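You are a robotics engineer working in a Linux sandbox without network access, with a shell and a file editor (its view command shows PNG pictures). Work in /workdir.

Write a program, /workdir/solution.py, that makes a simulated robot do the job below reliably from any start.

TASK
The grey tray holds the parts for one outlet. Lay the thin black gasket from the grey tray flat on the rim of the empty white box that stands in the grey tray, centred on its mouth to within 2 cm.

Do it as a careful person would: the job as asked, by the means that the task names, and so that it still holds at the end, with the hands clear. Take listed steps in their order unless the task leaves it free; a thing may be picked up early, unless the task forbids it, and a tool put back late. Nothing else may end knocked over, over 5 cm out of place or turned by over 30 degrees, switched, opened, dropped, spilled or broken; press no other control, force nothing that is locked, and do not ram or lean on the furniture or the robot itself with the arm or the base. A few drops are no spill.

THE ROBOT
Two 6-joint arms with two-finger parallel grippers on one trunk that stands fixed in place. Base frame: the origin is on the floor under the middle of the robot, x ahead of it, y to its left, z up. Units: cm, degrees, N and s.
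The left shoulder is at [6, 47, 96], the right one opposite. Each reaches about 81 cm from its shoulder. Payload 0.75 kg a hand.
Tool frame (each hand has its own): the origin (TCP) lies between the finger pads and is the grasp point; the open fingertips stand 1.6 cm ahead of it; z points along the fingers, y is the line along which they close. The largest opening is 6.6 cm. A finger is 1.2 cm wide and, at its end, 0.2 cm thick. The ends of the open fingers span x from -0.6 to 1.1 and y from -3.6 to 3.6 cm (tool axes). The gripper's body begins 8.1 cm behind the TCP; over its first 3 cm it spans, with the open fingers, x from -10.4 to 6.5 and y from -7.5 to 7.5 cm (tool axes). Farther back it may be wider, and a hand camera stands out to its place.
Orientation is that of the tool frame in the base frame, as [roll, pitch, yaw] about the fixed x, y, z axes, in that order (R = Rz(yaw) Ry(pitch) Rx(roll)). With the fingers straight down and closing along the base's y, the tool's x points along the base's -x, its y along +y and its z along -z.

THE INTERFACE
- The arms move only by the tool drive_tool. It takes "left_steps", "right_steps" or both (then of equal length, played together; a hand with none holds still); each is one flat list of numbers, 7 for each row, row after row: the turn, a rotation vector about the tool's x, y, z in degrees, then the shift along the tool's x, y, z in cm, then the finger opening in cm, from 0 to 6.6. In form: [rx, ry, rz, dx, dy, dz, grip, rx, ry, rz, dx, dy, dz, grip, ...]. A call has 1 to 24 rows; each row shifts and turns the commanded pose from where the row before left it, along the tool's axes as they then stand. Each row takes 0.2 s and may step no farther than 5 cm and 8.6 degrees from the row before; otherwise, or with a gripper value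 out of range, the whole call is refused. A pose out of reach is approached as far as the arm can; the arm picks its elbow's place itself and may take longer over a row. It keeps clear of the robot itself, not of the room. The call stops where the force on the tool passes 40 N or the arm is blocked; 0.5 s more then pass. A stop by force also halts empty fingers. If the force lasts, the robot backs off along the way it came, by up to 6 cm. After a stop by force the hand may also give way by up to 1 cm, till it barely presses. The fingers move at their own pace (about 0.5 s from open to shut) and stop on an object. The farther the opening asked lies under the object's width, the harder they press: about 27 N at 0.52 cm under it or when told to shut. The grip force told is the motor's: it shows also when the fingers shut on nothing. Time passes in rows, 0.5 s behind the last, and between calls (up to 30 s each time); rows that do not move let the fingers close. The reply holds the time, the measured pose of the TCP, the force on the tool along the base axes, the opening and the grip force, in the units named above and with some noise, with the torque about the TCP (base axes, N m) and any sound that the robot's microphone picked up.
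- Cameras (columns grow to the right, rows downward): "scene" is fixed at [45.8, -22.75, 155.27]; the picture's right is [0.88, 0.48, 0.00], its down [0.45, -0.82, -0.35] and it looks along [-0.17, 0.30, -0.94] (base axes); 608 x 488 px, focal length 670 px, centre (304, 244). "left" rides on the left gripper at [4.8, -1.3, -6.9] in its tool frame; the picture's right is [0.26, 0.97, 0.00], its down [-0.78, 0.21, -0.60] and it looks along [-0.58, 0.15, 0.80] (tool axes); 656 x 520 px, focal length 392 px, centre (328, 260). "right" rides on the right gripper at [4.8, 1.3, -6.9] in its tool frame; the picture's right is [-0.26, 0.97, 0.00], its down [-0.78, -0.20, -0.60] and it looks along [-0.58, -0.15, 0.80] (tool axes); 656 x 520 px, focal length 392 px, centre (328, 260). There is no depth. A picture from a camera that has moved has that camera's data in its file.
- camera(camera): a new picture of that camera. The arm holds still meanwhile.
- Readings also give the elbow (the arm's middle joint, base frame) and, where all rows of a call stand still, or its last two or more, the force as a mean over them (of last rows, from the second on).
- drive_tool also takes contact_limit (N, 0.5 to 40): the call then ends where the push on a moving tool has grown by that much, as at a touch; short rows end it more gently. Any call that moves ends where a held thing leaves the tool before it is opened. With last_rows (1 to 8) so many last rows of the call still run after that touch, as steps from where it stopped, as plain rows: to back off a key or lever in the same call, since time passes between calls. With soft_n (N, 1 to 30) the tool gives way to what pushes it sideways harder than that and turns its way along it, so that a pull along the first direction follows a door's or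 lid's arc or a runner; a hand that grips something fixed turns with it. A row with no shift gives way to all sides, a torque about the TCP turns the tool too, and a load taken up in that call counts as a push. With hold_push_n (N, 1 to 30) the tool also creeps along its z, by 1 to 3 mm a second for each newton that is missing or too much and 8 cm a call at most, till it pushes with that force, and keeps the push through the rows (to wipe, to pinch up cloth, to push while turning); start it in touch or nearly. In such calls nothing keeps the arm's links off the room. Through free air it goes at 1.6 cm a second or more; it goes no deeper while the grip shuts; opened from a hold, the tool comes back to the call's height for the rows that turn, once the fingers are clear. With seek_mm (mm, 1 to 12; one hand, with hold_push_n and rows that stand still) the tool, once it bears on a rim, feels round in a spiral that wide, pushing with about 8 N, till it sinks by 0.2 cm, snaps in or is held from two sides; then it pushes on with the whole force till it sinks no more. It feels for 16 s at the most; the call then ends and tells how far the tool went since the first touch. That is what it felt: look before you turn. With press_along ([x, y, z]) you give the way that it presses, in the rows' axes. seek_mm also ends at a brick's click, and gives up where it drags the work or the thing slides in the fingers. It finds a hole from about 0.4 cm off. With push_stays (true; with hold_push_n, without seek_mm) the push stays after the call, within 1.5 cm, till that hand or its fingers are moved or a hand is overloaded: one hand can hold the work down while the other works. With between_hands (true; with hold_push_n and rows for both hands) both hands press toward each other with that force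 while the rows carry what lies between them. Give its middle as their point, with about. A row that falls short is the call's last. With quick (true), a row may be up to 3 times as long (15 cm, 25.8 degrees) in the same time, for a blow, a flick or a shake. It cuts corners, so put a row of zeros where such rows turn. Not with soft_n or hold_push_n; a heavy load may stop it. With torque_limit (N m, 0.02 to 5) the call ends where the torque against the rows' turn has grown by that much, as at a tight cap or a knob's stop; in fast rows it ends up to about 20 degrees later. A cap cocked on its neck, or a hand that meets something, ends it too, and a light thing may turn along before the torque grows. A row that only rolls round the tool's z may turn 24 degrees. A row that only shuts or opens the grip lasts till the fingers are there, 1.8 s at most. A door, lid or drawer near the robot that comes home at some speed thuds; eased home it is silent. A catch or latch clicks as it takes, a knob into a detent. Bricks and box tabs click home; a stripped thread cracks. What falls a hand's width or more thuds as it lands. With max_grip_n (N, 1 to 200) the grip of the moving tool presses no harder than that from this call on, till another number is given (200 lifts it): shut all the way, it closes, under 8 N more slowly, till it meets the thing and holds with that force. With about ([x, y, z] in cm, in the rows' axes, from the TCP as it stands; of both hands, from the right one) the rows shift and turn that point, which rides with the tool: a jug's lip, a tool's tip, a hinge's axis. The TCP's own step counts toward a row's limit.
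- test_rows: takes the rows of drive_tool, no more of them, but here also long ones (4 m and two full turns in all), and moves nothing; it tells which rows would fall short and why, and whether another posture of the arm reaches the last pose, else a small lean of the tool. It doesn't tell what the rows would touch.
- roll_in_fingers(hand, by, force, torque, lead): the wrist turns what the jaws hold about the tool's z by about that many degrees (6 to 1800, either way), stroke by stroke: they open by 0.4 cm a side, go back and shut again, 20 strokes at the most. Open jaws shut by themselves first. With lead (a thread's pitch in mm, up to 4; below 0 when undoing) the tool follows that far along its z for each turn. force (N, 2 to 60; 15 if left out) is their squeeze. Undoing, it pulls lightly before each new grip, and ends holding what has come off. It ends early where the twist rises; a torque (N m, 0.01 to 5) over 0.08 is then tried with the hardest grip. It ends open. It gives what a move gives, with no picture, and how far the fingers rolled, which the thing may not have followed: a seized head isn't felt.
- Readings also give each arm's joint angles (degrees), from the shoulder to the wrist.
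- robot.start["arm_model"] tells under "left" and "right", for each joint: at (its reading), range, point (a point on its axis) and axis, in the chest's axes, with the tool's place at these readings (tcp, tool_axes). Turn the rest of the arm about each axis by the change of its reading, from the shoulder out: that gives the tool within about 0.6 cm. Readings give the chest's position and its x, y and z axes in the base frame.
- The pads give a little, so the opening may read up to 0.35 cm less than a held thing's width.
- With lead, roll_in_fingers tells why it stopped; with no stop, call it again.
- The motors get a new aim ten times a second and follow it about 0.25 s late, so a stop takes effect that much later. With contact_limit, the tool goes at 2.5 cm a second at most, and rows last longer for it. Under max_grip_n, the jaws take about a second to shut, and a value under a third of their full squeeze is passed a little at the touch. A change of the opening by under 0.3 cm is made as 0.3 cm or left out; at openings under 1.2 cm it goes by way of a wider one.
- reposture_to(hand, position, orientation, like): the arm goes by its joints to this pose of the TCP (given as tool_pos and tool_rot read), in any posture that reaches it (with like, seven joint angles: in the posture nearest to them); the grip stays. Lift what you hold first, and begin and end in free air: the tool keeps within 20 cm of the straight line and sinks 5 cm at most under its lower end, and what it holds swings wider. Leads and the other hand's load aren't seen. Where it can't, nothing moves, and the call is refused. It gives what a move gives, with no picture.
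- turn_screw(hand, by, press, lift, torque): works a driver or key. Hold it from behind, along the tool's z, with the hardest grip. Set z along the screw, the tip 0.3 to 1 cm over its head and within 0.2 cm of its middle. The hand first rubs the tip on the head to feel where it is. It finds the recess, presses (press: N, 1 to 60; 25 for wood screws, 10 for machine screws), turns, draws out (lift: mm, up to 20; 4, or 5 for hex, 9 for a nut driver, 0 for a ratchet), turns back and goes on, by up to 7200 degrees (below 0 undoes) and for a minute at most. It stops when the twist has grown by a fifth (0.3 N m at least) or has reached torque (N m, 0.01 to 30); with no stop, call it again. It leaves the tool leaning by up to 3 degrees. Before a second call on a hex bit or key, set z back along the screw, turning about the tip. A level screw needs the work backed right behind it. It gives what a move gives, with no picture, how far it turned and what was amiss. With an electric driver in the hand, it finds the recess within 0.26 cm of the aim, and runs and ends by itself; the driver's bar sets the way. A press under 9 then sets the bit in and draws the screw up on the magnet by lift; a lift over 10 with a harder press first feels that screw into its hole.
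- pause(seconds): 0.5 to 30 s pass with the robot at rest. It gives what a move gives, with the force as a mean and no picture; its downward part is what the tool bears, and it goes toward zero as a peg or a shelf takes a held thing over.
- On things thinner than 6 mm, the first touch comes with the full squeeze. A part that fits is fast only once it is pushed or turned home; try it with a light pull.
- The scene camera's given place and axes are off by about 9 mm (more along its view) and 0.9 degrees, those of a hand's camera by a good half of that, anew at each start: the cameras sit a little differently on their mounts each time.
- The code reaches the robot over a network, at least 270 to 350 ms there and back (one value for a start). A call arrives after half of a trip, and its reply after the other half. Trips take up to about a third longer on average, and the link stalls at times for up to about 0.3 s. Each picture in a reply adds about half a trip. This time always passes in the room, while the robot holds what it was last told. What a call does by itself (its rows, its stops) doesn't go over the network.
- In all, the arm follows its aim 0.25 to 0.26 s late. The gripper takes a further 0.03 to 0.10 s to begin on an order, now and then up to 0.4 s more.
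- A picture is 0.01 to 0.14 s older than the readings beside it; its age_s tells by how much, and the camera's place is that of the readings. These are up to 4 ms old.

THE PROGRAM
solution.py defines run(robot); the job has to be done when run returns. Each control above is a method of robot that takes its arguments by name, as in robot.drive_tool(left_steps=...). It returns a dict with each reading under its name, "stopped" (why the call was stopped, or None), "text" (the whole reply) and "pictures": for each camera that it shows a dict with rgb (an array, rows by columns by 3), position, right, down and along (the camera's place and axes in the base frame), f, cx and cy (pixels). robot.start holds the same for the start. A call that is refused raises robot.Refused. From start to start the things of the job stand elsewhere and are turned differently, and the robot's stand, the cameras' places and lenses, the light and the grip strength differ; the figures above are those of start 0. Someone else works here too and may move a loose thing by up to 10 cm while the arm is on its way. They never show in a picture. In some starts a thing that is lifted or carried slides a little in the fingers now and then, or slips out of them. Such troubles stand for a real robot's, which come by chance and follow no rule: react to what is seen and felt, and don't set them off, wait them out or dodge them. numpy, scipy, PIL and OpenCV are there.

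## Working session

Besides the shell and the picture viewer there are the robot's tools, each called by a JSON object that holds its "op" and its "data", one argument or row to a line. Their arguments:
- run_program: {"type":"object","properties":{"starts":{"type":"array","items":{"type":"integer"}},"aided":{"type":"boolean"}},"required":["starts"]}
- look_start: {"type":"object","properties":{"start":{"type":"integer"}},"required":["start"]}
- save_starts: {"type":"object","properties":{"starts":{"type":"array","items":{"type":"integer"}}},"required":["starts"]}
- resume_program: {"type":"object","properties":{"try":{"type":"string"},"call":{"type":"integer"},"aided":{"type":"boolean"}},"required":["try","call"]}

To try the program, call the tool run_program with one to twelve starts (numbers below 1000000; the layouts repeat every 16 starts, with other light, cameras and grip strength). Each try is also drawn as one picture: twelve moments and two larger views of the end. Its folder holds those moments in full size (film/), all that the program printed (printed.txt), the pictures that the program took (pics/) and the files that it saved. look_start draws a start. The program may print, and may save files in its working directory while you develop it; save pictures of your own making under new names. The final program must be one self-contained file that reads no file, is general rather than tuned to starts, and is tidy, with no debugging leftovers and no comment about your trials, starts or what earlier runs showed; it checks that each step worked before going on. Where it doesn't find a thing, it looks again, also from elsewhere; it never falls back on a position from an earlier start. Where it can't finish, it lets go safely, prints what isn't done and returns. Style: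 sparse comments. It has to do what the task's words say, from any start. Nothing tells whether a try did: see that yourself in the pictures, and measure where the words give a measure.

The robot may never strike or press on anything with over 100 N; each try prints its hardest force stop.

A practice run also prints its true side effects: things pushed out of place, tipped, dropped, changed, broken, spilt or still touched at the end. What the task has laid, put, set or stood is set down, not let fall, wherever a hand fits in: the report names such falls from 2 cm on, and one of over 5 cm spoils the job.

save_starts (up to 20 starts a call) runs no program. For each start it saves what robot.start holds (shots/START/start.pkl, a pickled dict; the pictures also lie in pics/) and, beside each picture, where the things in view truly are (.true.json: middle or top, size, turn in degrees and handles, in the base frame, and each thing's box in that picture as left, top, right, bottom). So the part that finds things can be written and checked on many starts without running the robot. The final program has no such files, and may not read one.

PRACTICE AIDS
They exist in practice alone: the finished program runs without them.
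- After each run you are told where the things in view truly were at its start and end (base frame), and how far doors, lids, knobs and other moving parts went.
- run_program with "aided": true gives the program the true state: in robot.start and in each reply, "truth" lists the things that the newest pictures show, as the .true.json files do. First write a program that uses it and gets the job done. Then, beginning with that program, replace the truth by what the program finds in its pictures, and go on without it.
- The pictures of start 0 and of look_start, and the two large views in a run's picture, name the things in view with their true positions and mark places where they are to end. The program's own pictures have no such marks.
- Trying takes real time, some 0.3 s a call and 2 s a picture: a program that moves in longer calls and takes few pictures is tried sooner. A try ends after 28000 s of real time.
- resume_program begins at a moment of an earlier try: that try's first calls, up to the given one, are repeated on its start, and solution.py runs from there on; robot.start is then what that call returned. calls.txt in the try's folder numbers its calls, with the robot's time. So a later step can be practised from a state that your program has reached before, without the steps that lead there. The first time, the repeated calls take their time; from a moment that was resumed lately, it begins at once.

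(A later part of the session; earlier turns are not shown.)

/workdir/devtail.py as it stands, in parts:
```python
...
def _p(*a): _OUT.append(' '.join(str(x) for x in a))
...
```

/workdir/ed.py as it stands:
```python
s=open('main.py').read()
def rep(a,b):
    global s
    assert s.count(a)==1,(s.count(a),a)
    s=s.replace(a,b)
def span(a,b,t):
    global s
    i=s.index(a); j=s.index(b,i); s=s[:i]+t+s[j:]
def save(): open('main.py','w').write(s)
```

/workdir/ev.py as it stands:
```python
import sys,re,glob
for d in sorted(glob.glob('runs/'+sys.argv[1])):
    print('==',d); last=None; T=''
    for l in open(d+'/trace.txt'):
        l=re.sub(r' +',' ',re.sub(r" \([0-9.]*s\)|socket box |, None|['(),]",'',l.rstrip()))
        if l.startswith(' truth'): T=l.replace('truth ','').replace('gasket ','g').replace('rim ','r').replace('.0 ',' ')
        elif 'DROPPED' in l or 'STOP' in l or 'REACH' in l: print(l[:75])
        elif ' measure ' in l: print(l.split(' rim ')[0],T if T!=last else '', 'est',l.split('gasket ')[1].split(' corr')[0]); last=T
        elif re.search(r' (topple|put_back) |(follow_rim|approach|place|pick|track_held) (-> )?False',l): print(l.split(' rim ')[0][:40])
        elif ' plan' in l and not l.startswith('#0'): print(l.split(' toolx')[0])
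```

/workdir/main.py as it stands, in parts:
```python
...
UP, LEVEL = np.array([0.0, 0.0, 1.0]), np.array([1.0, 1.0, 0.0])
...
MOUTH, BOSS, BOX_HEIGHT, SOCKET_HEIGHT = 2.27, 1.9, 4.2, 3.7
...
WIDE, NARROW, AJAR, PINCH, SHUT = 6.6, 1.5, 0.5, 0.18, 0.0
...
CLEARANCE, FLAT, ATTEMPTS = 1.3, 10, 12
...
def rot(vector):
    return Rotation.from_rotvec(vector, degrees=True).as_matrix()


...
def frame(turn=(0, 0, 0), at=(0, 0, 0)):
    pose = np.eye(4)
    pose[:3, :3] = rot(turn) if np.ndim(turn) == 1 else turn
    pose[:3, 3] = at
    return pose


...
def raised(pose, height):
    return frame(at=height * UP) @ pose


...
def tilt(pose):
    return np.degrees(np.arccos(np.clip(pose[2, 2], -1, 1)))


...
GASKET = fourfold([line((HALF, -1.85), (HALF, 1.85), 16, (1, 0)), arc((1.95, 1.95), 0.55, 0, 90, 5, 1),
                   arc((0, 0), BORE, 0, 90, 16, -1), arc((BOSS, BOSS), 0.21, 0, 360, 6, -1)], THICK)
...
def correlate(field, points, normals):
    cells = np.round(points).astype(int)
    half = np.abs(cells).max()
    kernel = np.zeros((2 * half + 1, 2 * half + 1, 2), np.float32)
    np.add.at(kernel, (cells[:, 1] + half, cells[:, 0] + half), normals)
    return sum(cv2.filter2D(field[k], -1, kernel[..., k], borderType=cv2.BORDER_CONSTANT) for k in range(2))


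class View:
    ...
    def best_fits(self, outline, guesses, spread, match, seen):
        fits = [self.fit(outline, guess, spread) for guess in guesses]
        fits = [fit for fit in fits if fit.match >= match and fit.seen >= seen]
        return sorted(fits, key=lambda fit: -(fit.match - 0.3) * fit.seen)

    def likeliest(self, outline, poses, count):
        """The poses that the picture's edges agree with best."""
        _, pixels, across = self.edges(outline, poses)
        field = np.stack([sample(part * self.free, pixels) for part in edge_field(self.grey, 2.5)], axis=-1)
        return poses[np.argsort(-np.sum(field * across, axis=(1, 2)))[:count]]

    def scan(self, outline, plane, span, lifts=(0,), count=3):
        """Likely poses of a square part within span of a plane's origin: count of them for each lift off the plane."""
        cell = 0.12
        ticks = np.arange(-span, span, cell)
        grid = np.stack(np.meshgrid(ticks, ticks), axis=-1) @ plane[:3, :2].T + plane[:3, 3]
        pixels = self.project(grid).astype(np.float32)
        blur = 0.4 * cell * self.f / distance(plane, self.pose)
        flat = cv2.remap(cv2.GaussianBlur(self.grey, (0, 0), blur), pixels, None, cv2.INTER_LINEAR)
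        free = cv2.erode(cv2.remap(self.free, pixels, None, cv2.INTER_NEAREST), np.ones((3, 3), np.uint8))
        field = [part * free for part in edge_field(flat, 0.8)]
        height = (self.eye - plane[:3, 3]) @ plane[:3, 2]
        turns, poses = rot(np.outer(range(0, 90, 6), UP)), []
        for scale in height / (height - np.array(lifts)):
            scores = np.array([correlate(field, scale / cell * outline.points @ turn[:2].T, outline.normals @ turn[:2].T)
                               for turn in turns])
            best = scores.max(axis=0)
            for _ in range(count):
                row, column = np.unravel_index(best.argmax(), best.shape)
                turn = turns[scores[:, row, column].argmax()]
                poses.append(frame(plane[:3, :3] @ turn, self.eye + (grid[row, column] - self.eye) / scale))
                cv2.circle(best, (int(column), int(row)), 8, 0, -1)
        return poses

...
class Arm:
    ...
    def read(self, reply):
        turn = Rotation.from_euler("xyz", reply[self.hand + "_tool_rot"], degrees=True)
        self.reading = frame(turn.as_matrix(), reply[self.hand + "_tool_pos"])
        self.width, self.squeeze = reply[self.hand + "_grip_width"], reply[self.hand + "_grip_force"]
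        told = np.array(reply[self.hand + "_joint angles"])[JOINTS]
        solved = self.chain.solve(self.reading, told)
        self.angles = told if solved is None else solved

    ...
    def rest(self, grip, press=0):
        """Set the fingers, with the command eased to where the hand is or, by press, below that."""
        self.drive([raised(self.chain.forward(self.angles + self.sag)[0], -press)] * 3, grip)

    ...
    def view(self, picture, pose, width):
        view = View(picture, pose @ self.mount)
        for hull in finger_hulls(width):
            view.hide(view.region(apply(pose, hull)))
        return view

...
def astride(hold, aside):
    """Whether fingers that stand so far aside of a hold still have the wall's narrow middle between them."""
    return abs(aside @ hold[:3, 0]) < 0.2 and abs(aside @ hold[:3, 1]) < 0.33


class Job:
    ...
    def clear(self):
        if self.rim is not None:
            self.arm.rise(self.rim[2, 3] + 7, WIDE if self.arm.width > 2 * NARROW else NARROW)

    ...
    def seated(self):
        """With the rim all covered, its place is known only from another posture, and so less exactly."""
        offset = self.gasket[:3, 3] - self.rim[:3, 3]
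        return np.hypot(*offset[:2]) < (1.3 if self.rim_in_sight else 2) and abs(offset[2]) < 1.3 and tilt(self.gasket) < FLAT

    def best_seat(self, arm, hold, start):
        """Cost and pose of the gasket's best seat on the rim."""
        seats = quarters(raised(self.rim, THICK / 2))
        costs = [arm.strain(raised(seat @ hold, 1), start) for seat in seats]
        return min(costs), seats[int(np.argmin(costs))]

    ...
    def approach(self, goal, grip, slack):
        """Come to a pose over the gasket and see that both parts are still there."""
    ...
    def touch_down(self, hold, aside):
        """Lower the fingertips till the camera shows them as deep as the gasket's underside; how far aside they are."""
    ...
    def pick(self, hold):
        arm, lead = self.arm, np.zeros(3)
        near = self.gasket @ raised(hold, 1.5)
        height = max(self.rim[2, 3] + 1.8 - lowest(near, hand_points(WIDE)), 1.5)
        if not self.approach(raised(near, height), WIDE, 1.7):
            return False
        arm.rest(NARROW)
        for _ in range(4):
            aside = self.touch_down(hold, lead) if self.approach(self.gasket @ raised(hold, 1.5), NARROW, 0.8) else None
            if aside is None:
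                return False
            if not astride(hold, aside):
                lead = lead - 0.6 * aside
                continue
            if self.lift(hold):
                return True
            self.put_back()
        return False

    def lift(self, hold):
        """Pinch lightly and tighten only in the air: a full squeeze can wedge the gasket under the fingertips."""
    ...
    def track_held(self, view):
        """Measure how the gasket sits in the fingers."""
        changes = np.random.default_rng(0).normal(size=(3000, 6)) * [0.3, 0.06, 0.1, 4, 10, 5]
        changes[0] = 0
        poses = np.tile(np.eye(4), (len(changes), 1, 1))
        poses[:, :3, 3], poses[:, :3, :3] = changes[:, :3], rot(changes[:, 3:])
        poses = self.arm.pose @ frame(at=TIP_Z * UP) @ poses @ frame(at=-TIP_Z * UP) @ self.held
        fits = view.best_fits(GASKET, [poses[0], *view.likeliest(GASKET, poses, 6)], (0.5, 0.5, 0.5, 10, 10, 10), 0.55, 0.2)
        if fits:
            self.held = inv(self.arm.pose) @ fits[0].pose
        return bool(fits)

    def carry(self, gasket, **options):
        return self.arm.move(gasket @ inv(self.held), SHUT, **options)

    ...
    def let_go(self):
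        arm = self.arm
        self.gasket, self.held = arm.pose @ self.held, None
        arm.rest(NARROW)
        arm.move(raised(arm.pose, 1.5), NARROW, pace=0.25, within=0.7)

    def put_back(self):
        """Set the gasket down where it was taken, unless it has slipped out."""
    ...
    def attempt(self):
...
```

{"op": "resume_program", "data": {
  "try": "023_start11",
  "call": 62,
  "aided": true
}}

```text
start 11: the program ran to its end; ended at 417 s after 61 calls; force stops 0; side effects: none; picture: runs/024_start11/film.png
truly, at the start (base frame, cm): gasket middle [47.7, -0.6, 78.4], turned -96.0 degrees; socket box rim top [48.4, 5.5, 82.5], turned -107.0 degrees; socket lid middle [47.4, -7.8, 81.8], turned to -0.0 degrees (shut 0.0, open 115.0); screw middle [39.3, -4.9, 78.5], turned 88.0 degrees; cable gland middle [40.1, 7.2, 79.2], turned 125.0 degrees; lidded socket middle [47.6, -7.8, 80.1], turned -90.0 degrees; screw middle [39.5, -0.5, 78.5], turned -87.0 degrees; screw middle [41.5, -1.6, 78.5], turned -2.0 degrees; screw middle [40.5, 0.7, 78.5], turned 158.0 degrees; socket box middle [48.4, 5.5, 80.4], turned -107.0 degrees; grey parts tray middle [44.0, -0.6, 78.7], turned -90.0 degrees; cross-head screwdriver middle [62.0, 23.4, 79.2], turned -96.0 degrees; socket lid middle [65.1, 36.2, 80.5], turned to -0.0 degrees (shut 0.0, open 115.0); gasket middle [65.0, 37.4, 80.5], turned -99.0 degrees; lidded socket middle [64.9, 37.9, 80.5], turned -105.0 degrees; gasket carton front flap middle [72.8, 17.3, 85.8], turned to 8.0 degrees (shut -90.0, open 8.0)
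truly, at the end (base frame, cm): gasket middle [49.0, 4.6, 82.6], turned -108.0 degrees; socket box rim top [49.1, 4.6, 82.5], turned -108.0 degrees; socket box middle [49.1, 4.6, 80.4], turned -108.0 degrees; cable gland middle [40.9, 6.6, 79.2], turned 120.0 degrees; grey parts tray middle [44.8, -1.7, 78.7], turned -92.0 degrees; socket lid middle [47.8, -8.8, 81.8], turned to -0.0 degrees (shut 0.0, open 115.0); screw middle [40.9, -0.2, 78.5], turned 11.0 degrees; screw middle [42.0, -2.5, 78.5], turned 6.0 degrees; screw middle [40.2, -1.0, 78.5], turned -50.0 degrees; lidded socket middle [48.0, -8.8, 80.1], turned -92.0 degrees; screw middle [39.7, -5.4, 78.5], turned -59.0 degrees; cross-head screwdriver middle [62.0, 23.4, 79.2], turned -96.0 degrees; parts scale tare button middle [58.9, -52.0, 79.9], slid to -0.0 (shut 0.0, open 0.2); parts scale middle [67.5, -46.5, 78.9], turned -90.0 degrees; cable gland middle [78.8, -32.5, 79.7], turned -90.0 degrees; socket lid middle [81.4, -32.5, 83.5], turned to -0.0 degrees (shut 0.0, open 115.0)
truly, parts that move: socket lid turns from 0 (shut) to 115 (open) degrees: -0 at the start, -0 to -0 on the way, -0 at the end; socket lid turns from 0 (shut) to 115 (open) degrees: -0 at the start, -0 to -0 on the way, -0 at the end; gasket carton front flap turns from -90 (shut) to 8 (open) degrees: 8 at the start, 8 to 8 on the way, 8 at the end; socket lid turns from 0 (shut) to 115 (open) degrees: -0 at the start, -0 to -0 on the way, -0 at the end; socket lid turns from 0 (shut) to 115 (open) degrees: -0 at the start, -0 to -0 on the way, -0 at the end; socket lid turns from 0 (shut) to 115 (open) degrees: -0 at the start, -0 to -0 on the way, -0 at the end; gasket carton right flap turns from -90 (shut) to 0 (open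) degrees: 0 at the start, 0 to 0 on the way, 0 at the end; gland carton front flap turns from -90 (shut) to 11 (open) degrees: 11 at the start, 11 to 11 on the way, 11 at the end
Done: the gasket lies flat on the rim of the box.
```

```bash
cd /workdir && python ev.py '024_*' | cut -c1-110 | head -30
```

```text
== runs/024_start11
#3 measure -> True  [g[50.6 -3.1 79.8] -45 31 r[49 4.7 82.5] -108.0] est [50.7 -3.72 80.1 ]y-52.5t30.6
#3 plan_pick right cost 54.5 lean 30
#14 pick -> False
#20 measure -> False  [g[50.7 -3.2 79.8] -47 25 r[49 4.7 82.5] -108.0] est [51.12 -3.86 80.17]y-54.4t30.8
#24 measure -> True  est [50.93 -3.59 79.78]y-142.6t24.9
#24 plan_pick left cost 32.4 lean 30
#29 measure -> True  est [50.33 -2.79 79.1 ]y-142.7t24.3
#29 plan_pick left cost 24.8 lean 33
#58 measure -> True  [g[49 4.6 82.6] -108 0 r[49.1 4.6 82.5] -108.0] est [48.94 5.21 82.05]y69.4t0.9
```

```bash
cd /workdir && cat >> devtail.py <<'EOF'
_place2=Job.place; _put=Job.put_back
def _splace(s):
    if _MODE=='shift':
        n=_ST['n']=_ST.get('n',0)+1; g=np.random.default_rng(int(abs(s.rim[:3,3].sum())*1000)); a=s.arm
        if n==1:
            G=s.gasket.copy(); soc=np.median(s.socket[np.linalg.norm(s.socket-G[:3,3],axis=1)<12],axis=0)
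            while True:
                d=rot(g.uniform(0,360)*UP)[0]*g.uniform(4,10); p=G[:3,3]+d
                if p[0]<51 and np.hypot(*(p-s.rim[:3,3])[:2])>6.5 and np.hypot(*(p-soc)[:2])>7: break
            goal=frame(rot(g.uniform(-30,30)*UP)@G[:3,:3],p)
            s.carry(raised(G,5)); s.carry(raised(goal,5)); s.carry(raised(goal,1.7)); _p('  DROPPED at',d); s.let_go(); s.gasket=G
            s.clear(); a.rest(WIDE); s.attempt(); return True
        if n==2: d=rot(g.uniform(90,270)*UP)[0]*g.uniform(3,9); s.rim=frame(at=d)@s.rim; _p('  DROPPED rim belief',d)
    return _place2(s)
Job.place=_splace
EOF
(cat main.py devtail.py; echo "_MODE='shift'") > solution.py; python -c "import solution"
```

```text
(no output)
```

{"op": "run_program", "data": {
  "starts": [2,5,7,12,19],
  "aided": true
}}

```text
start 2: the program ran to its end; ended at 282 s after 91 calls; force stops 0; side effects: none; picture: runs/025_start2/film.png
truly, at the start (base frame, cm): gasket middle [42.7, -5.6, 78.4], turned -96.0 degrees; socket box rim top [43.7, 0.8, 82.5], turned 166.0 degrees; cable gland middle [35.1, 2.2, 79.2], turned 125.0 degrees; socket box middle [43.7, 0.8, 80.4], turned 166.0 degrees; screw middle [35.5, -4.3, 78.5], turned 158.0 degrees; screw middle [34.5, -5.5, 78.5], turned -87.0 degrees; socket lid middle [42.4, -12.8, 81.8], turned to -0.0 degrees (shut 0.0, open 115.0); grey parts tray middle [39.0, -5.6, 78.7], turned -90.0 degrees; screw middle [36.5, -6.6, 78.5], turned -2.0 degrees; lidded socket middle [42.6, -12.8, 80.1], turned -90.0 degrees; screw middle [34.3, -9.9, 78.5], turned 88.0 degrees; cross-head screwdriver middle [57.0, 18.4, 79.2], turned -96.0 degrees; gasket carton front flap middle [67.8, 12.3, 85.8], turned to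 8.0 degrees (shut -90.0, open 8.0); socket lid middle [60.1, 31.2, 80.5], turned to -0.0 degrees (shut 0.0, open 115.0); gasket middle [60.0, 32.4, 80.5], turned -99.0 degrees; gasket carton right flap middle [71.5, 5.1, 85.5], turned to 0.0 degrees (shut -90.0, open 0.0)
truly, at the end (base frame, cm): gasket middle [43.0, 0.9, 82.6], turned -108.0 degrees; socket box rim top [43.0, 0.8, 82.5], turned 163.0 degrees; cable gland middle [35.3, 2.3, 79.2], turned 125.0 degrees; socket box middle [43.0, 0.8, 80.4], turned 163.0 degrees; screw middle [35.6, -4.3, 78.5], turned 129.0 degrees; screw middle [34.6, -5.5, 78.5], turned -84.0 degrees; screw middle [36.6, -6.5, 78.5], turned 4.0 degrees; grey parts tray middle [39.1, -5.6, 78.7], turned -90.0 degrees; socket lid middle [42.5, -12.8, 81.8], turned to -0.0 degrees (shut 0.0, open 115.0); lidded socket middle [42.7, -12.8, 80.1], turned -90.0 degrees; cross-head screwdriver middle [57.0, 18.4, 79.2], turned -96.0 degrees; socket with one screw standing middle [60.0, 34.5, 80.5], turned -100.0 degrees; lidded socket middle [59.9, 32.9, 80.5], turned -105.0 degrees; gasket middle [60.0, 32.4, 80.5], turned -99.0 degrees; socket lid middle [60.1, 31.2, 80.5], turned to -0.0 degrees (shut 0.0, open 115.0); screw carton front flap middle [68.5, 45.3, 85.8], turned to 5.0 degrees (shut -90.0, open 5.0)
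truly, parts that move: socket lid turns from 0 (shut) to 115 (open) degrees: -0 at the start, -0 to -0 on the way, -0 at the end; gasket carton front flap turns from -90 (shut) to 8 (open) degrees: 8 at the start, 8 to 8 on the way, 8 at the end; socket lid turns from 0 (shut) to 115 (open) degrees: -0 at the start, -0 to -0 on the way, -0 at the end; gasket carton right flap turns from -90 (shut) to 0 (open) degrees: 0 at the start, 0 to 0 on the way, 0 at the end; screw carton front flap turns from -90 (shut) to 5 (open) degrees: 5 at the start, 5 to 5 on the way, 5 at the end; gland carton front flap turns from -90 (shut) to 11 (open) degrees: 11 at the start, 11 to 11 on the way, 11 at the end; socket lid turns from 0 (shut) to 115 (open) degrees: -0 at the start, -0 to -0 on the way, -0 at the end; socket lid turns from 0 (shut) to 115 (open) degrees: -0 at the start, -0 to -0 on the way, -0 at the end
Done: the gasket lies flat on the rim of the box.

start 5: the program ran to its end; ended at 222 s after 66 calls; force stops 0; side effects: none; picture: runs/025_start5/film.png
truly, at the start (base frame, cm): gasket middle [42.7, -10.6, 78.4], turned -96.0 degrees; socket box rim top [43.6, -4.4, 82.5], turned 159.0 degrees; socket lid middle [42.4, -17.8, 81.8], turned to -0.0 degrees (shut 0.0, open 115.0); lidded socket middle [42.6, -17.8, 80.1], turned -90.0 degrees; screw middle [34.3, -14.9, 78.5], turned 88.0 degrees; cable gland middle [35.1, -2.8, 79.2], turned 125.0 degrees; screw middle [36.5, -11.6, 78.5], turned -2.0 degrees; grey parts tray middle [39.0, -10.6, 78.7], turned -90.0 degrees; screw middle [34.5, -10.5, 78.5], turned -87.0 degrees; socket box middle [43.6, -4.4, 80.4], turned 159.0 degrees; screw middle [35.5, -9.3, 78.5],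 turned 158.0 degrees; cross-head screwdriver middle [57.0, 13.4, 79.2], turned -96.0 degrees; parts scale middle [62.5, -56.5, 78.9], turned -90.0 degrees; socket lid middle [76.4, -33.5, 83.5], turned to -0.0 degrees (shut 0.0, open 115.0); socket lid middle [76.4, -24.0, 83.5], turned to -0.0 degrees (shut 0.0, open 115.0); gasket middle [76.5, -33.5, 82.3], turned -90.0 degrees
truly, at the end (base frame, cm): gasket middle [43.8, -4.4, 82.6], turned -109.0 degrees; socket box rim top [43.8, -4.5, 82.5], turned 159.0 degrees; cable gland middle [35.4, -2.8, 79.2], turned 125.0 degrees; socket box middle [43.8, -4.5, 80.4], turned 159.0 degrees; screw middle [35.6, -9.3, 78.5], turned 11.0 degrees; screw middle [34.7, -10.5, 78.5], turned -78.0 degrees; screw middle [36.7, -11.6, 78.5], turned 7.0 degrees; grey parts tray middle [39.4, -10.6, 78.7], turned -90.0 degrees; screw middle [34.9, -14.8, 78.5], turned 11.0 degrees; socket lid middle [42.6, -17.8, 81.8], turned to -0.0 degrees (shut 0.0, open 115.0); lidded socket middle [42.8, -17.8, 80.1], turned -90.0 degrees; cross-head screwdriver middle [57.0, 13.4, 79.2], turned -96.0 degrees; socket with one screw standing middle [60.0, 29.5, 80.5], turned -100.0 degrees; lidded socket middle [59.9, 27.9, 80.5], turned -105.0 degrees; gasket middle [60.0, 27.4, 80.5], turned -99.0 degrees; socket lid middle [60.1, 26.2, 80.5], turned to -0.0 degrees (shut 0.0, open 115.0)
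truly, parts that move: socket lid turns from 0 (shut) to 115 (open) degrees: -0 at the start, -0 to -0 on the way, -0 at the end; socket lid turns from 0 (shut) to 115 (open) degrees: -0 at the start, -0 to -0 on the way, -0 at the end; socket lid turns from 0 (shut) to 115 (open) degrees: -0 at the start, -0 to -0 on the way, -0 at the end; socket lid turns from 0 (shut) to 115 (open) degrees: -0 at the start, -0 to -0 on the way, -0 at the end; gland carton front flap turns from -90 (shut) to 11 (open) degrees: 11 at the start, 11 to 11 on the way, 11 at the end; socket carton front flap turns from -90 (shut) to 54 (open) degrees: 54 at the start, 54 to 54 on the way, 54 at the end; socket lid turns from 0 (shut) to 115 (open) degrees: -0 at the start, -0 to -0 on the way, -0 at the end; gasket carton right flap turns from -90 (shut) to 0 (open) degrees: 0 at the start, 0 to 0 on the way, 0 at the end
Done: the gasket lies flat on the rim of the box.

start 7: the program ran to its end; ended at 134 s after 52 calls; force stops 0; side effects: none; picture: runs/025_start7/film.png
truly, at the start (base frame, cm): gasket middle [42.7, -0.6, 78.4], turned -96.0 degrees; socket box rim top [43.1, 6.9, 82.5], turned -151.0 degrees; socket lid middle [42.4, -7.8, 81.8], turned to -0.0 degrees (shut 0.0, open 115.0); lidded socket middle [42.6, -7.8, 80.1], turned -90.0 degrees; screw middle [34.3, -4.9, 78.5], turned 88.0 degrees; cable gland middle [35.1, 7.2, 79.2], turned 125.0 degrees; screw middle [36.5, -1.6, 78.5], turned -2.0 degrees; socket box middle [43.1, 6.9, 80.4], turned -151.0 degrees; screw middle [34.5, -0.5, 78.5], turned -87.0 degrees; screw middle [35.5, 0.7, 78.5], turned 158.0 degrees; grey parts tray middle [39.0, -0.6, 78.7], turned -90.0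 degrees; cross-head screwdriver middle [57.0, 23.4, 79.2], turned -96.0 degrees; socket lid middle [60.1, 36.2, 80.5], turned to -0.0 degrees (shut 0.0, open 115.0); gasket carton front flap middle [67.8, 17.3, 85.8], turned to 8.0 degrees (shut -90.0, open 8.0); gasket middle [60.0, 37.4, 80.5], turned -99.0 degrees; lidded socket middle [59.9, 37.9, 80.5], turned -105.0 degrees
truly, at the end (base frame, cm): gasket middle [43.6, 6.6, 82.6], turned -152.0 degrees; socket box rim top [43.2, 7.1, 82.5], turned -153.0 degrees; socket box middle [43.2, 7.1, 80.4], turned -153.0 degrees; cable gland middle [35.4, 7.1, 79.2], turned 125.0 degrees; grey parts tray middle [39.4, -0.8, 78.7], turned -90.0 degrees; screw middle [35.6, 0.5, 78.5], turned 13.0 degrees; socket lid middle [42.7, -8.0, 81.8], turned to -0.0 degrees (shut 0.0, open 115.0); screw middle [36.7, -1.8, 78.5], turned 8.0 degrees; screw middle [34.8, -0.6, 78.5], turned -78.0 degrees; lidded socket middle [42.9, -8.0, 80.1], turned -90.0 degrees; cross-head screwdriver middle [57.0, 23.4, 79.2], turned -96.0 degrees; screw middle [34.5, -5.0, 78.5], turned 7.0 degrees; gasket carton front flap middle [67.8, 17.3, 85.8], turned to 8.0 degrees (shut -90.0, open 8.0); gasket carton right flap middle [71.5, 10.1, 85.5], turned to 0.0 degrees (shut -90.0, open 0.0); parts scale tare button middle [53.9, -52.0, 79.9], slid to -0.0 (shut 0.0, open 0.2); parts scale middle [62.5, -46.5, 78.9], turned -90.0 degrees
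truly, parts that move: socket lid turns from 0 (shut) to 115 (open) degrees: -0 at the start, -0 to -0 on the way, -0 at the end; socket lid turns from 0 (shut) to 115 (open) degrees: -0 at the start, -0 to -0 on the way, -0 at the end; gasket carton front flap turns from -90 (shut) to 8 (open) degrees: 8 at the start, 8 to 8 on the way, 8 at the end; parts scale tare button slides from 0 (shut) to 2 (open) mm: -0 at the start, -0 to -0 on the way, -0 at the end; socket lid turns from 0 (shut) to 115 (open) degrees: -0 at the start, -0 to -0 on the way, -0 at the end; gasket carton right flap turns from -90 (shut) to 0 (open) degrees: 0 at the start, 0 to 0 on the way, 0 at the end
Done: the gasket lies flat on the rim of the box.

start 12: the program ran to its end; ended at 193 s after 74 calls; force stops 0; side effects: none; picture: runs/025_start12/film.png
truly, at the start (base frame, cm): gasket middle [42.7, 4.4, 78.4], turned -96.0 degrees; socket box rim top [41.1, 10.5, 82.5], turned -173.0 degrees; cable gland middle [35.1, 12.2, 79.2], turned 125.0 degrees; socket box middle [41.1, 10.5, 80.4], turned -173.0 degrees; screw middle [35.5, 5.7, 78.5], turned 158.0 degrees; socket lid middle [42.4, -2.8, 81.8], turned to -0.0 degrees (shut 0.0, open 115.0); screw middle [34.5, 4.5, 78.5], turned -87.0 degrees; grey parts tray middle [39.0, 4.4, 78.7], turned -90.0 degrees; screw middle [34.3, 0.1, 78.5], turned 88.0 degrees; screw middle [36.5, 3.4, 78.5], turned -2.0 degrees; lidded socket middle [42.6, -2.8, 80.1], turned -90.0 degrees; cross-head screwdriver middle [57.0, 28.4, 79.2], turned -96.0 degrees; gasket carton front flap middle [67.8, 22.3, 85.8], turned to 8.0 degrees (shut -90.0, open 8.0); gasket carton right flap middle [71.5, 15.1, 85.5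], turned to 0.0 degrees (shut -90.0, open 0.0); gland carton front flap middle [68.2, 37.6, 85.7], turned to 11.0 degrees (shut -90.0, open 11.0); socket with one screw standing middle [60.0, 44.5, 80.5], turned -100.0 degrees
truly, at the end (base frame, cm): gasket middle [42.0, 10.4, 82.6], turned -84.0 degrees; socket box rim top [42.0, 10.3, 82.5], turned -173.0 degrees; socket box middle [42.0, 10.3, 80.4], turned -173.0 degrees; cable gland middle [36.0, 12.0, 79.2], turned 124.0 degrees; grey parts tray middle [40.1, 4.2, 78.7], turned -90.0 degrees; screw middle [35.9, 5.3, 78.5], turned -8.0 degrees; socket lid middle [43.2, -3.0, 81.8], turned to -0.0 degrees (shut 0.0, open 115.0); screw middle [35.5, 4.5, 78.5], turned -78.0 degrees; screw middle [37.0, 3.1, 78.5], turned 76.0 degrees; lidded socket middle [43.4, -3.0, 80.1], turned -91.0 degrees; screw middle [35.3, 0.1, 78.5], turned -57.0 degrees; cross-head screwdriver middle [57.0, 28.4, 79.2], turned -96.0 degrees; parts scale tare button middle [53.9, -47.0, 79.9], slid to -0.0 (shut 0.0, open 0.2); parts scale middle [62.5, -41.5, 78.9], turned -90.0 degrees; bin for finished sockets middle [63.0, -60.5, 84.2], turned -90.0 degrees; socket lid middle [60.1, 41.2, 80.5], turned to -0.0 degrees (shut 0.0, open 115.0)
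truly, parts that move: socket lid turns from 0 (shut) to 115 (open) degrees: -0 at the start, -0 to -0 on the way, -0 at the end; gasket carton front flap turns from -90 (shut) to 8 (open) degrees: 8 at the start, 8 to 8 on the way, 8 at the end; gasket carton right flap turns from -90 (shut) to 0 (open) degrees: 0 at the start, 0 to 0 on the way, 0 at the end; gland carton front flap turns from -90 (shut) to 11 (open) degrees: 11 at the start, 11 to 11 on the way, 11 at the end; socket box carton front flap turns from -90 (shut) to 58 (open) degrees: 58.5 at the start, 58.5 to 58.5 on the way, 58.5 at the end; socket lid turns from 0 (shut) to 115 (open) degrees: -0 at the start, -0 to -0 on the way, -0 at the end; socket lid turns from 0 (shut) to 115 (open) degrees: -0 at the start, -0 to -0 on the way, -0 at the end; socket lid turns from 0 (shut) to 115 (open) degrees: -0 at the start, -0 to -0 on the way, -0 at the end
Done: the gasket lies flat on the rim of the box.

start 19: the program ran to its end; ended at 144 s after 58 calls; force stops 0; side effects: none; picture: runs/025_start19/film.png
truly, at the start (base frame, cm): gasket middle [47.7, -5.6, 78.4], turned -96.0 degrees; socket box rim top [46.0, 0.7, 82.5], turned -102.0 degrees; cable gland middle [40.1, 2.2, 79.2], turned 125.0 degrees; socket box middle [46.0, 0.7, 80.4], turned -102.0 degrees; socket lid middle [47.4, -12.8, 81.8], turned to -0.0 degrees (shut 0.0, open 115.0); screw middle [39.3, -9.9, 78.5], turned 88.0 degrees; lidded socket middle [47.6, -12.8, 80.1], turned -90.0 degrees; screw middle [39.5, -5.5, 78.5], turned -87.0 degrees; screw middle [40.5, -4.3, 78.5], turned 158.0 degrees; screw middle [41.5, -6.6, 78.5], turned -2.0 degrees; grey parts tray middle [44.0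, -5.6, 78.7], turned -90.0 degrees; cross-head screwdriver middle [62.0, 18.4, 79.2], turned -96.0 degrees; gasket carton front flap middle [72.8, 12.3, 85.8], turned to 8.0 degrees (shut -90.0, open 8.0); socket lid middle [65.1, 31.2, 80.5], turned to -0.0 degrees (shut 0.0, open 115.0)
truly, at the end (base frame, cm): gasket middle [46.2, 1.2, 82.6], turned -103.0 degrees; socket box rim top [46.0, 0.9, 82.5], turned -102.0 degrees; socket box middle [46.0, 0.9, 80.4], turned -102.0 degrees; socket lid middle [47.5, -12.6, 81.8], turned to -0.0 degrees (shut 0.0, open 115.0); cable gland middle [40.3, 2.4, 79.2], turned 125.0 degrees; screw middle [40.6, -4.1, 78.5], turned 159.0 degrees; grey parts tray middle [44.1, -5.4, 78.7], turned -90.0 degrees; screw middle [41.6, -6.4, 78.5], turned 3.0 degrees; screw middle [39.1, -4.1, 78.5], turned 88.0 degrees; lidded socket middle [47.7, -12.6, 80.1], turned -90.0 degrees; screw middle [39.4, -9.7, 78.5], turned 93.0 degrees; cross-head screwdriver middle [62.0, 18.4, 79.2], turned -96.0 degrees; socket with one screw standing middle [65.0, 34.5, 80.5], turned -100.0 degrees; lidded socket middle [64.9, 32.9, 80.5], turned -105.0 degrees; gasket middle [65.0, 32.4, 80.5], turned -99.0 degrees; socket lid middle [65.1, 31.2, 80.5], turned to -0.0 degrees (shut 0.0, open 115.0)
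truly, parts that move: socket lid turns from 0 (shut) to 115 (open) degrees: -0 at the start, -0 to -0 on the way, -0 at the end; gasket carton front flap turns from -90 (shut) to 8 (open) degrees: 8 at the start, 8 to 8 on the way, 8 at the end; socket lid turns from 0 (shut) to 115 (open) degrees: -0 at the start, -0 to -0 on the way, -0 at the end; screw carton front flap turns from -90 (shut) to 5 (open) degrees: 5 at the start, 5 to 5 on the way, 5 at the end; socket lid turns from 0 (shut) to 115 (open) degrees: -0 at the start, -0 to -0 on the way, -0 at the end; gasket carton right flap turns from -90 (shut) to 0 (open) degrees: 0 at the start, 0 to 0 on the way, 0 at the end; socket lid turns from 0 (shut) to 115 (open) degrees: -0 at the start, -0 to -0 on the way, -0 at the end; socket lid turns from 0 (shut) to 115 (open) degrees: -0 at the start, -0 to -0 on the way, -0 at the end
Done: the gasket lies flat on the rim of the box.
```

```bash
cd /workdir && python ev.py '025_*' | cut -c1-100 | head -90
```

```text
== runs/025_start12
#4 measure -> True  [g[42.7 4.4 78.4] -96 0 r[41.1 10.5 82.5] -173.0] est [42.64 4.67 77.8 ]y-5.4t0.
#4 plan_pick left cost 1.2 lean 0
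 DROPPED at [ 5.19 -2.34 0. ]
#22 plan_pick left cost 0.4 lean 0
 DROPPED rim belief [-1.6 3.03 0. ]
#37 place -> False
#44 put_back -> None
#47 measure -> True  [g[43 4.1 78.4] -97 0 r[41.5 10.4 82.5] -174.0] est [42.96 4.37 77.8 ]y84.6t0.3
#47 plan_pick left cost 1.4 lean 0
#74 measure -> True  [g[42 10.4 82.6] -84 0 r[42 10.3 82.5] -173.0] est [41.9 10.64 82. ]y7.5t1.6
== runs/025_start19
#4 measure -> True  [g[47.7 -5.6 78.4] -96 0 r[46 0.7 82.5] -102.0] est [47.53 -5.55 78.43]y83.6t0.2
#4 plan_pick right cost 5.1 lean 21
 DROPPED at [-6. -1.34 0. ]
#23 plan_pick right cost 5.2 lean 21
#25 approach -> False
#25 pick -> False
#28 measure -> True  [g[41.7 -6.9 78.6] -100 3 r[46.1 0.8 82.5] -102.0] est [41.51 -6.82 78.59]y79.1
#28 plan_pick right cost 5.1 lean 21
 DROPPED rim belief [-2.05 -3.99 0. ]
#58 measure -> True  [g[46.2 1.2 82.6] -103 0 r[46 0.9 82.5] -102.0] est [46.21 1.12 82.61]y76.7t1.5
== runs/025_start2
#4 measure -> True  [g[42.7 -5.6 78.4] -96 0 r[43.7 0.8 82.5] 166.0] est [42.75 -5.65 77.48]y85.0t0.
#4 plan_pick right cost 5.1 lean 21
 STOP stopped in row 15 right hand: the held thing left the tool; the comma
 DROPPED at [7.42 2.86 0. ]
#23 plan_pick right cost 5.1 lean 21
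#25 approach -> False
#25 pick -> False
#28 measure -> True  [g[48.8 -2.6 79.0] -83 21 r[43.8 0.8 82.5] 166.0] est [48.69 -2.4 78.18]y8.5t20
#28 plan_pick right cost 17.8 lean 33
 DROPPED rim belief [-7.55 -0.43 0. ]
#47 place -> False
#54 put_back -> None
#59 measure -> True  [g[48.8 -2.7 79.0] -82 20 r[43.1 1 82.5] 163.0] est [48.38 -2.46 78.01]y99.6t20
#59 plan_pick right cost 23.3 lean 33
#88 measure -> False  [g[43 0.9 82.6] -108 0 r[43 0.8 82.5] 163.0] est [43.06 0.87 81.4 ]y72.9t1.3
#91 measure -> True  est [43.54 1.4 82.4 ]y73.5t1.8
== runs/025_start5
#5 measure -> True  [g[42.7 -10.6 78.4] -96 0 r[43.6 -4.4 82.5] 159.0] est [ 42.92 -10.64 78.95]y84.
#5 plan_pick right cost 1.1 lean 0
 DROPPED at [5.22 0.27 0. ]
#25 plan_pick right cost 1.1 lean 0
#27 approach -> False
#27 pick -> False
#31 measure -> True  [g[48 -10.4 79.4] -80 28 r[43.9 -4.4 82.5] 159.0] est [ 48.33 -10.6 80.04]y102.
#31 plan_pick right cost 13.0 lean 24
 DROPPED rim belief [-4.34 7.07 0. ]
#61 measure -> False  [g[43.8 -4.4 82.6] -109 0 r[43.8 -4.5 82.5] 159.0] est [44.05 -4.58 83.21]y71.
#63 measure -> False  est [43.99 -4.6 83.42]y71.5t0.6
#66 measure -> True  est [43.39 -4.78 82.39]y72.3t2.9
== runs/025_start7
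#3 measure -> True  [g[42.7 -0.6 78.4] -96 0 r[43.1 6.9 82.5] -151.0] est [42.59 -0.61 78.19]y83.2t0
#3 plan_pick left cost 8.0 lean 15
 DROPPED at [4.83 1.08 0. ]
#22 plan_pick left cost 8.1 lean 15
#24 approach -> False
#24 pick -> False
#27 measure -> True  [g[47.5 0.4 79.4] -109 20 r[43.4 6.8 82.5] -151.0] est [47.5 0.22 79.34]y-110.3
#27 plan_pick left cost 7.6 lean 27
 DROPPED rim belief [-3.36 4.42 0. ]
#52 measure -> True  [g[43.6 6.6 82.6] -152 0 r[43.2 7.1 82.5] -153.0] est [43.5 6.58 82.43]y27.1t1.
```

```bash
cd /workdir && cat > e4.py <<'EOF'
import sys; sys.path.insert(0,'/workdir')
from ed import *
span('''        offset = self.gasket[:3, 3] - self.rim[:3, 3]
        return np.hypot''','''    def best_seat''','''        offset, limit = self.gasket[:3, 3] - self.rim[:3, 3], 1.3 if self.rim_in_sight else 2
        return np.hypot(*offset[:2]) < limit and abs(offset[2]) < BOX_HEIGHT / 2 and tilt(self.gasket) < FLAT

''')
rep('''            scores = np.array([correlate(field, scale / cell * outline.points @ turn[:2].T, outline.normals @ turn[:2].T)
                               for turn in turns])
''','''            points = scale / cell * outline.points
            scores = np.array([correlate(field, points @ turn[:2].T, outline.normals @ turn[:2].T) for turn in turns])
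''')
rep('''            aside = self.touch_down(hold, lead) if self.approach(self.gasket @ raised(hold, 1.5), NARROW, 0.8) else None
            if aside is None:
                return False
            if not astride(hold, aside):
                lead = lead - 0.6 * aside
                continue
            if self.lift(hold):
                return True
            self.put_back()
''','''            if not self.approach(self.gasket @ raised(hold, 1.5), NARROW, 0.8):
                return False
            aside = self.touch_down(hold, lead)
            if aside is None:
                return False
            if not astride(hold, aside):
                lead = lead - 0.6 * aside
            elif self.lift(hold):
                return True
            else:
                self.put_back()
''')
rep('''        fits = view.best_fits(GASKET, [poses[0], *view.likeliest(GASKET, poses, 6)], (0.5, 0.5, 0.5, 10, 10, 10), 0.55, 0.2)
''','''        guesses = [poses[0], *view.likeliest(GASKET, poses, 6)]
        fits = view.best_fits(GASKET, guesses, (0.5, 0.5, 0.5, 10, 10, 10), 0.55, 0.2)
''')
save()
EOF
python e4.py; awk 'length>120{print FILENAME": "FNR": "length}' main.py; python -m pyflakes main.py 2>&1 | head; python - <<'EOF'
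import ast,re
s=open('/workdir/main.py').read(); t=ast.parse(s)
names=[n.name for n in ast.walk(t) if isinstance(n,(ast.FunctionDef,ast.ClassDef))]+[x.id for n in t.body if isinstance(n,ast.Assign) for g in n.targets for x in ast.walk(g) if isinstance(x,ast.Name)]
print('used once:',[n for n in names if len(re.findall(r'\b'+n+r'\b',s))<2])
print(re.findall(r'truth|open\(|pickle|debug|TODO',s))
EOF
grep -n "#" main.py | cut -c1-140; cp main.py solution.py; cp main.py main_v5.py
```

```text
python3.13: No module named pyflakes
used once: ['run']
[]
13:# The parts
17:# The robot
22:GIVE = 0.38  # pressed down on something, the hand slides outward by this share of the depth
26:WORK_AREA = np.array([38.0, 0.0, -15.0])  # middle of the space that is searched, from between the shoulders
100:# ---------------------------------------------------------------- shapes
102:Outline = namedtuple("Outline", "points tangents normals thickness")  # normals point from dark to bright
167:# ---------------------------------------------------------------- seeing
286:        offset, flipped, _ = self.offsets(pixels, -across, 2)  # against a still darker ground an edge flips
340:                at = fit.pose[:3, 3]  # the tilt that is mirrored in the line of sight looks much the same
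377:# ---------------------------------------------------------------- moving
432:        self.sag = SAG.copy()  # the command has to lead a joint by its sag +- its dead band
598:# ---------------------------------------------------------------- the job
627:        self.grasp = self.held = None  # the tool's pose as it took the gasket; the gasket's pose in the tool
991:        if climb > 0.2:  # the hand has to rise with the top edge, or the gasket jams and shoves the tray
```

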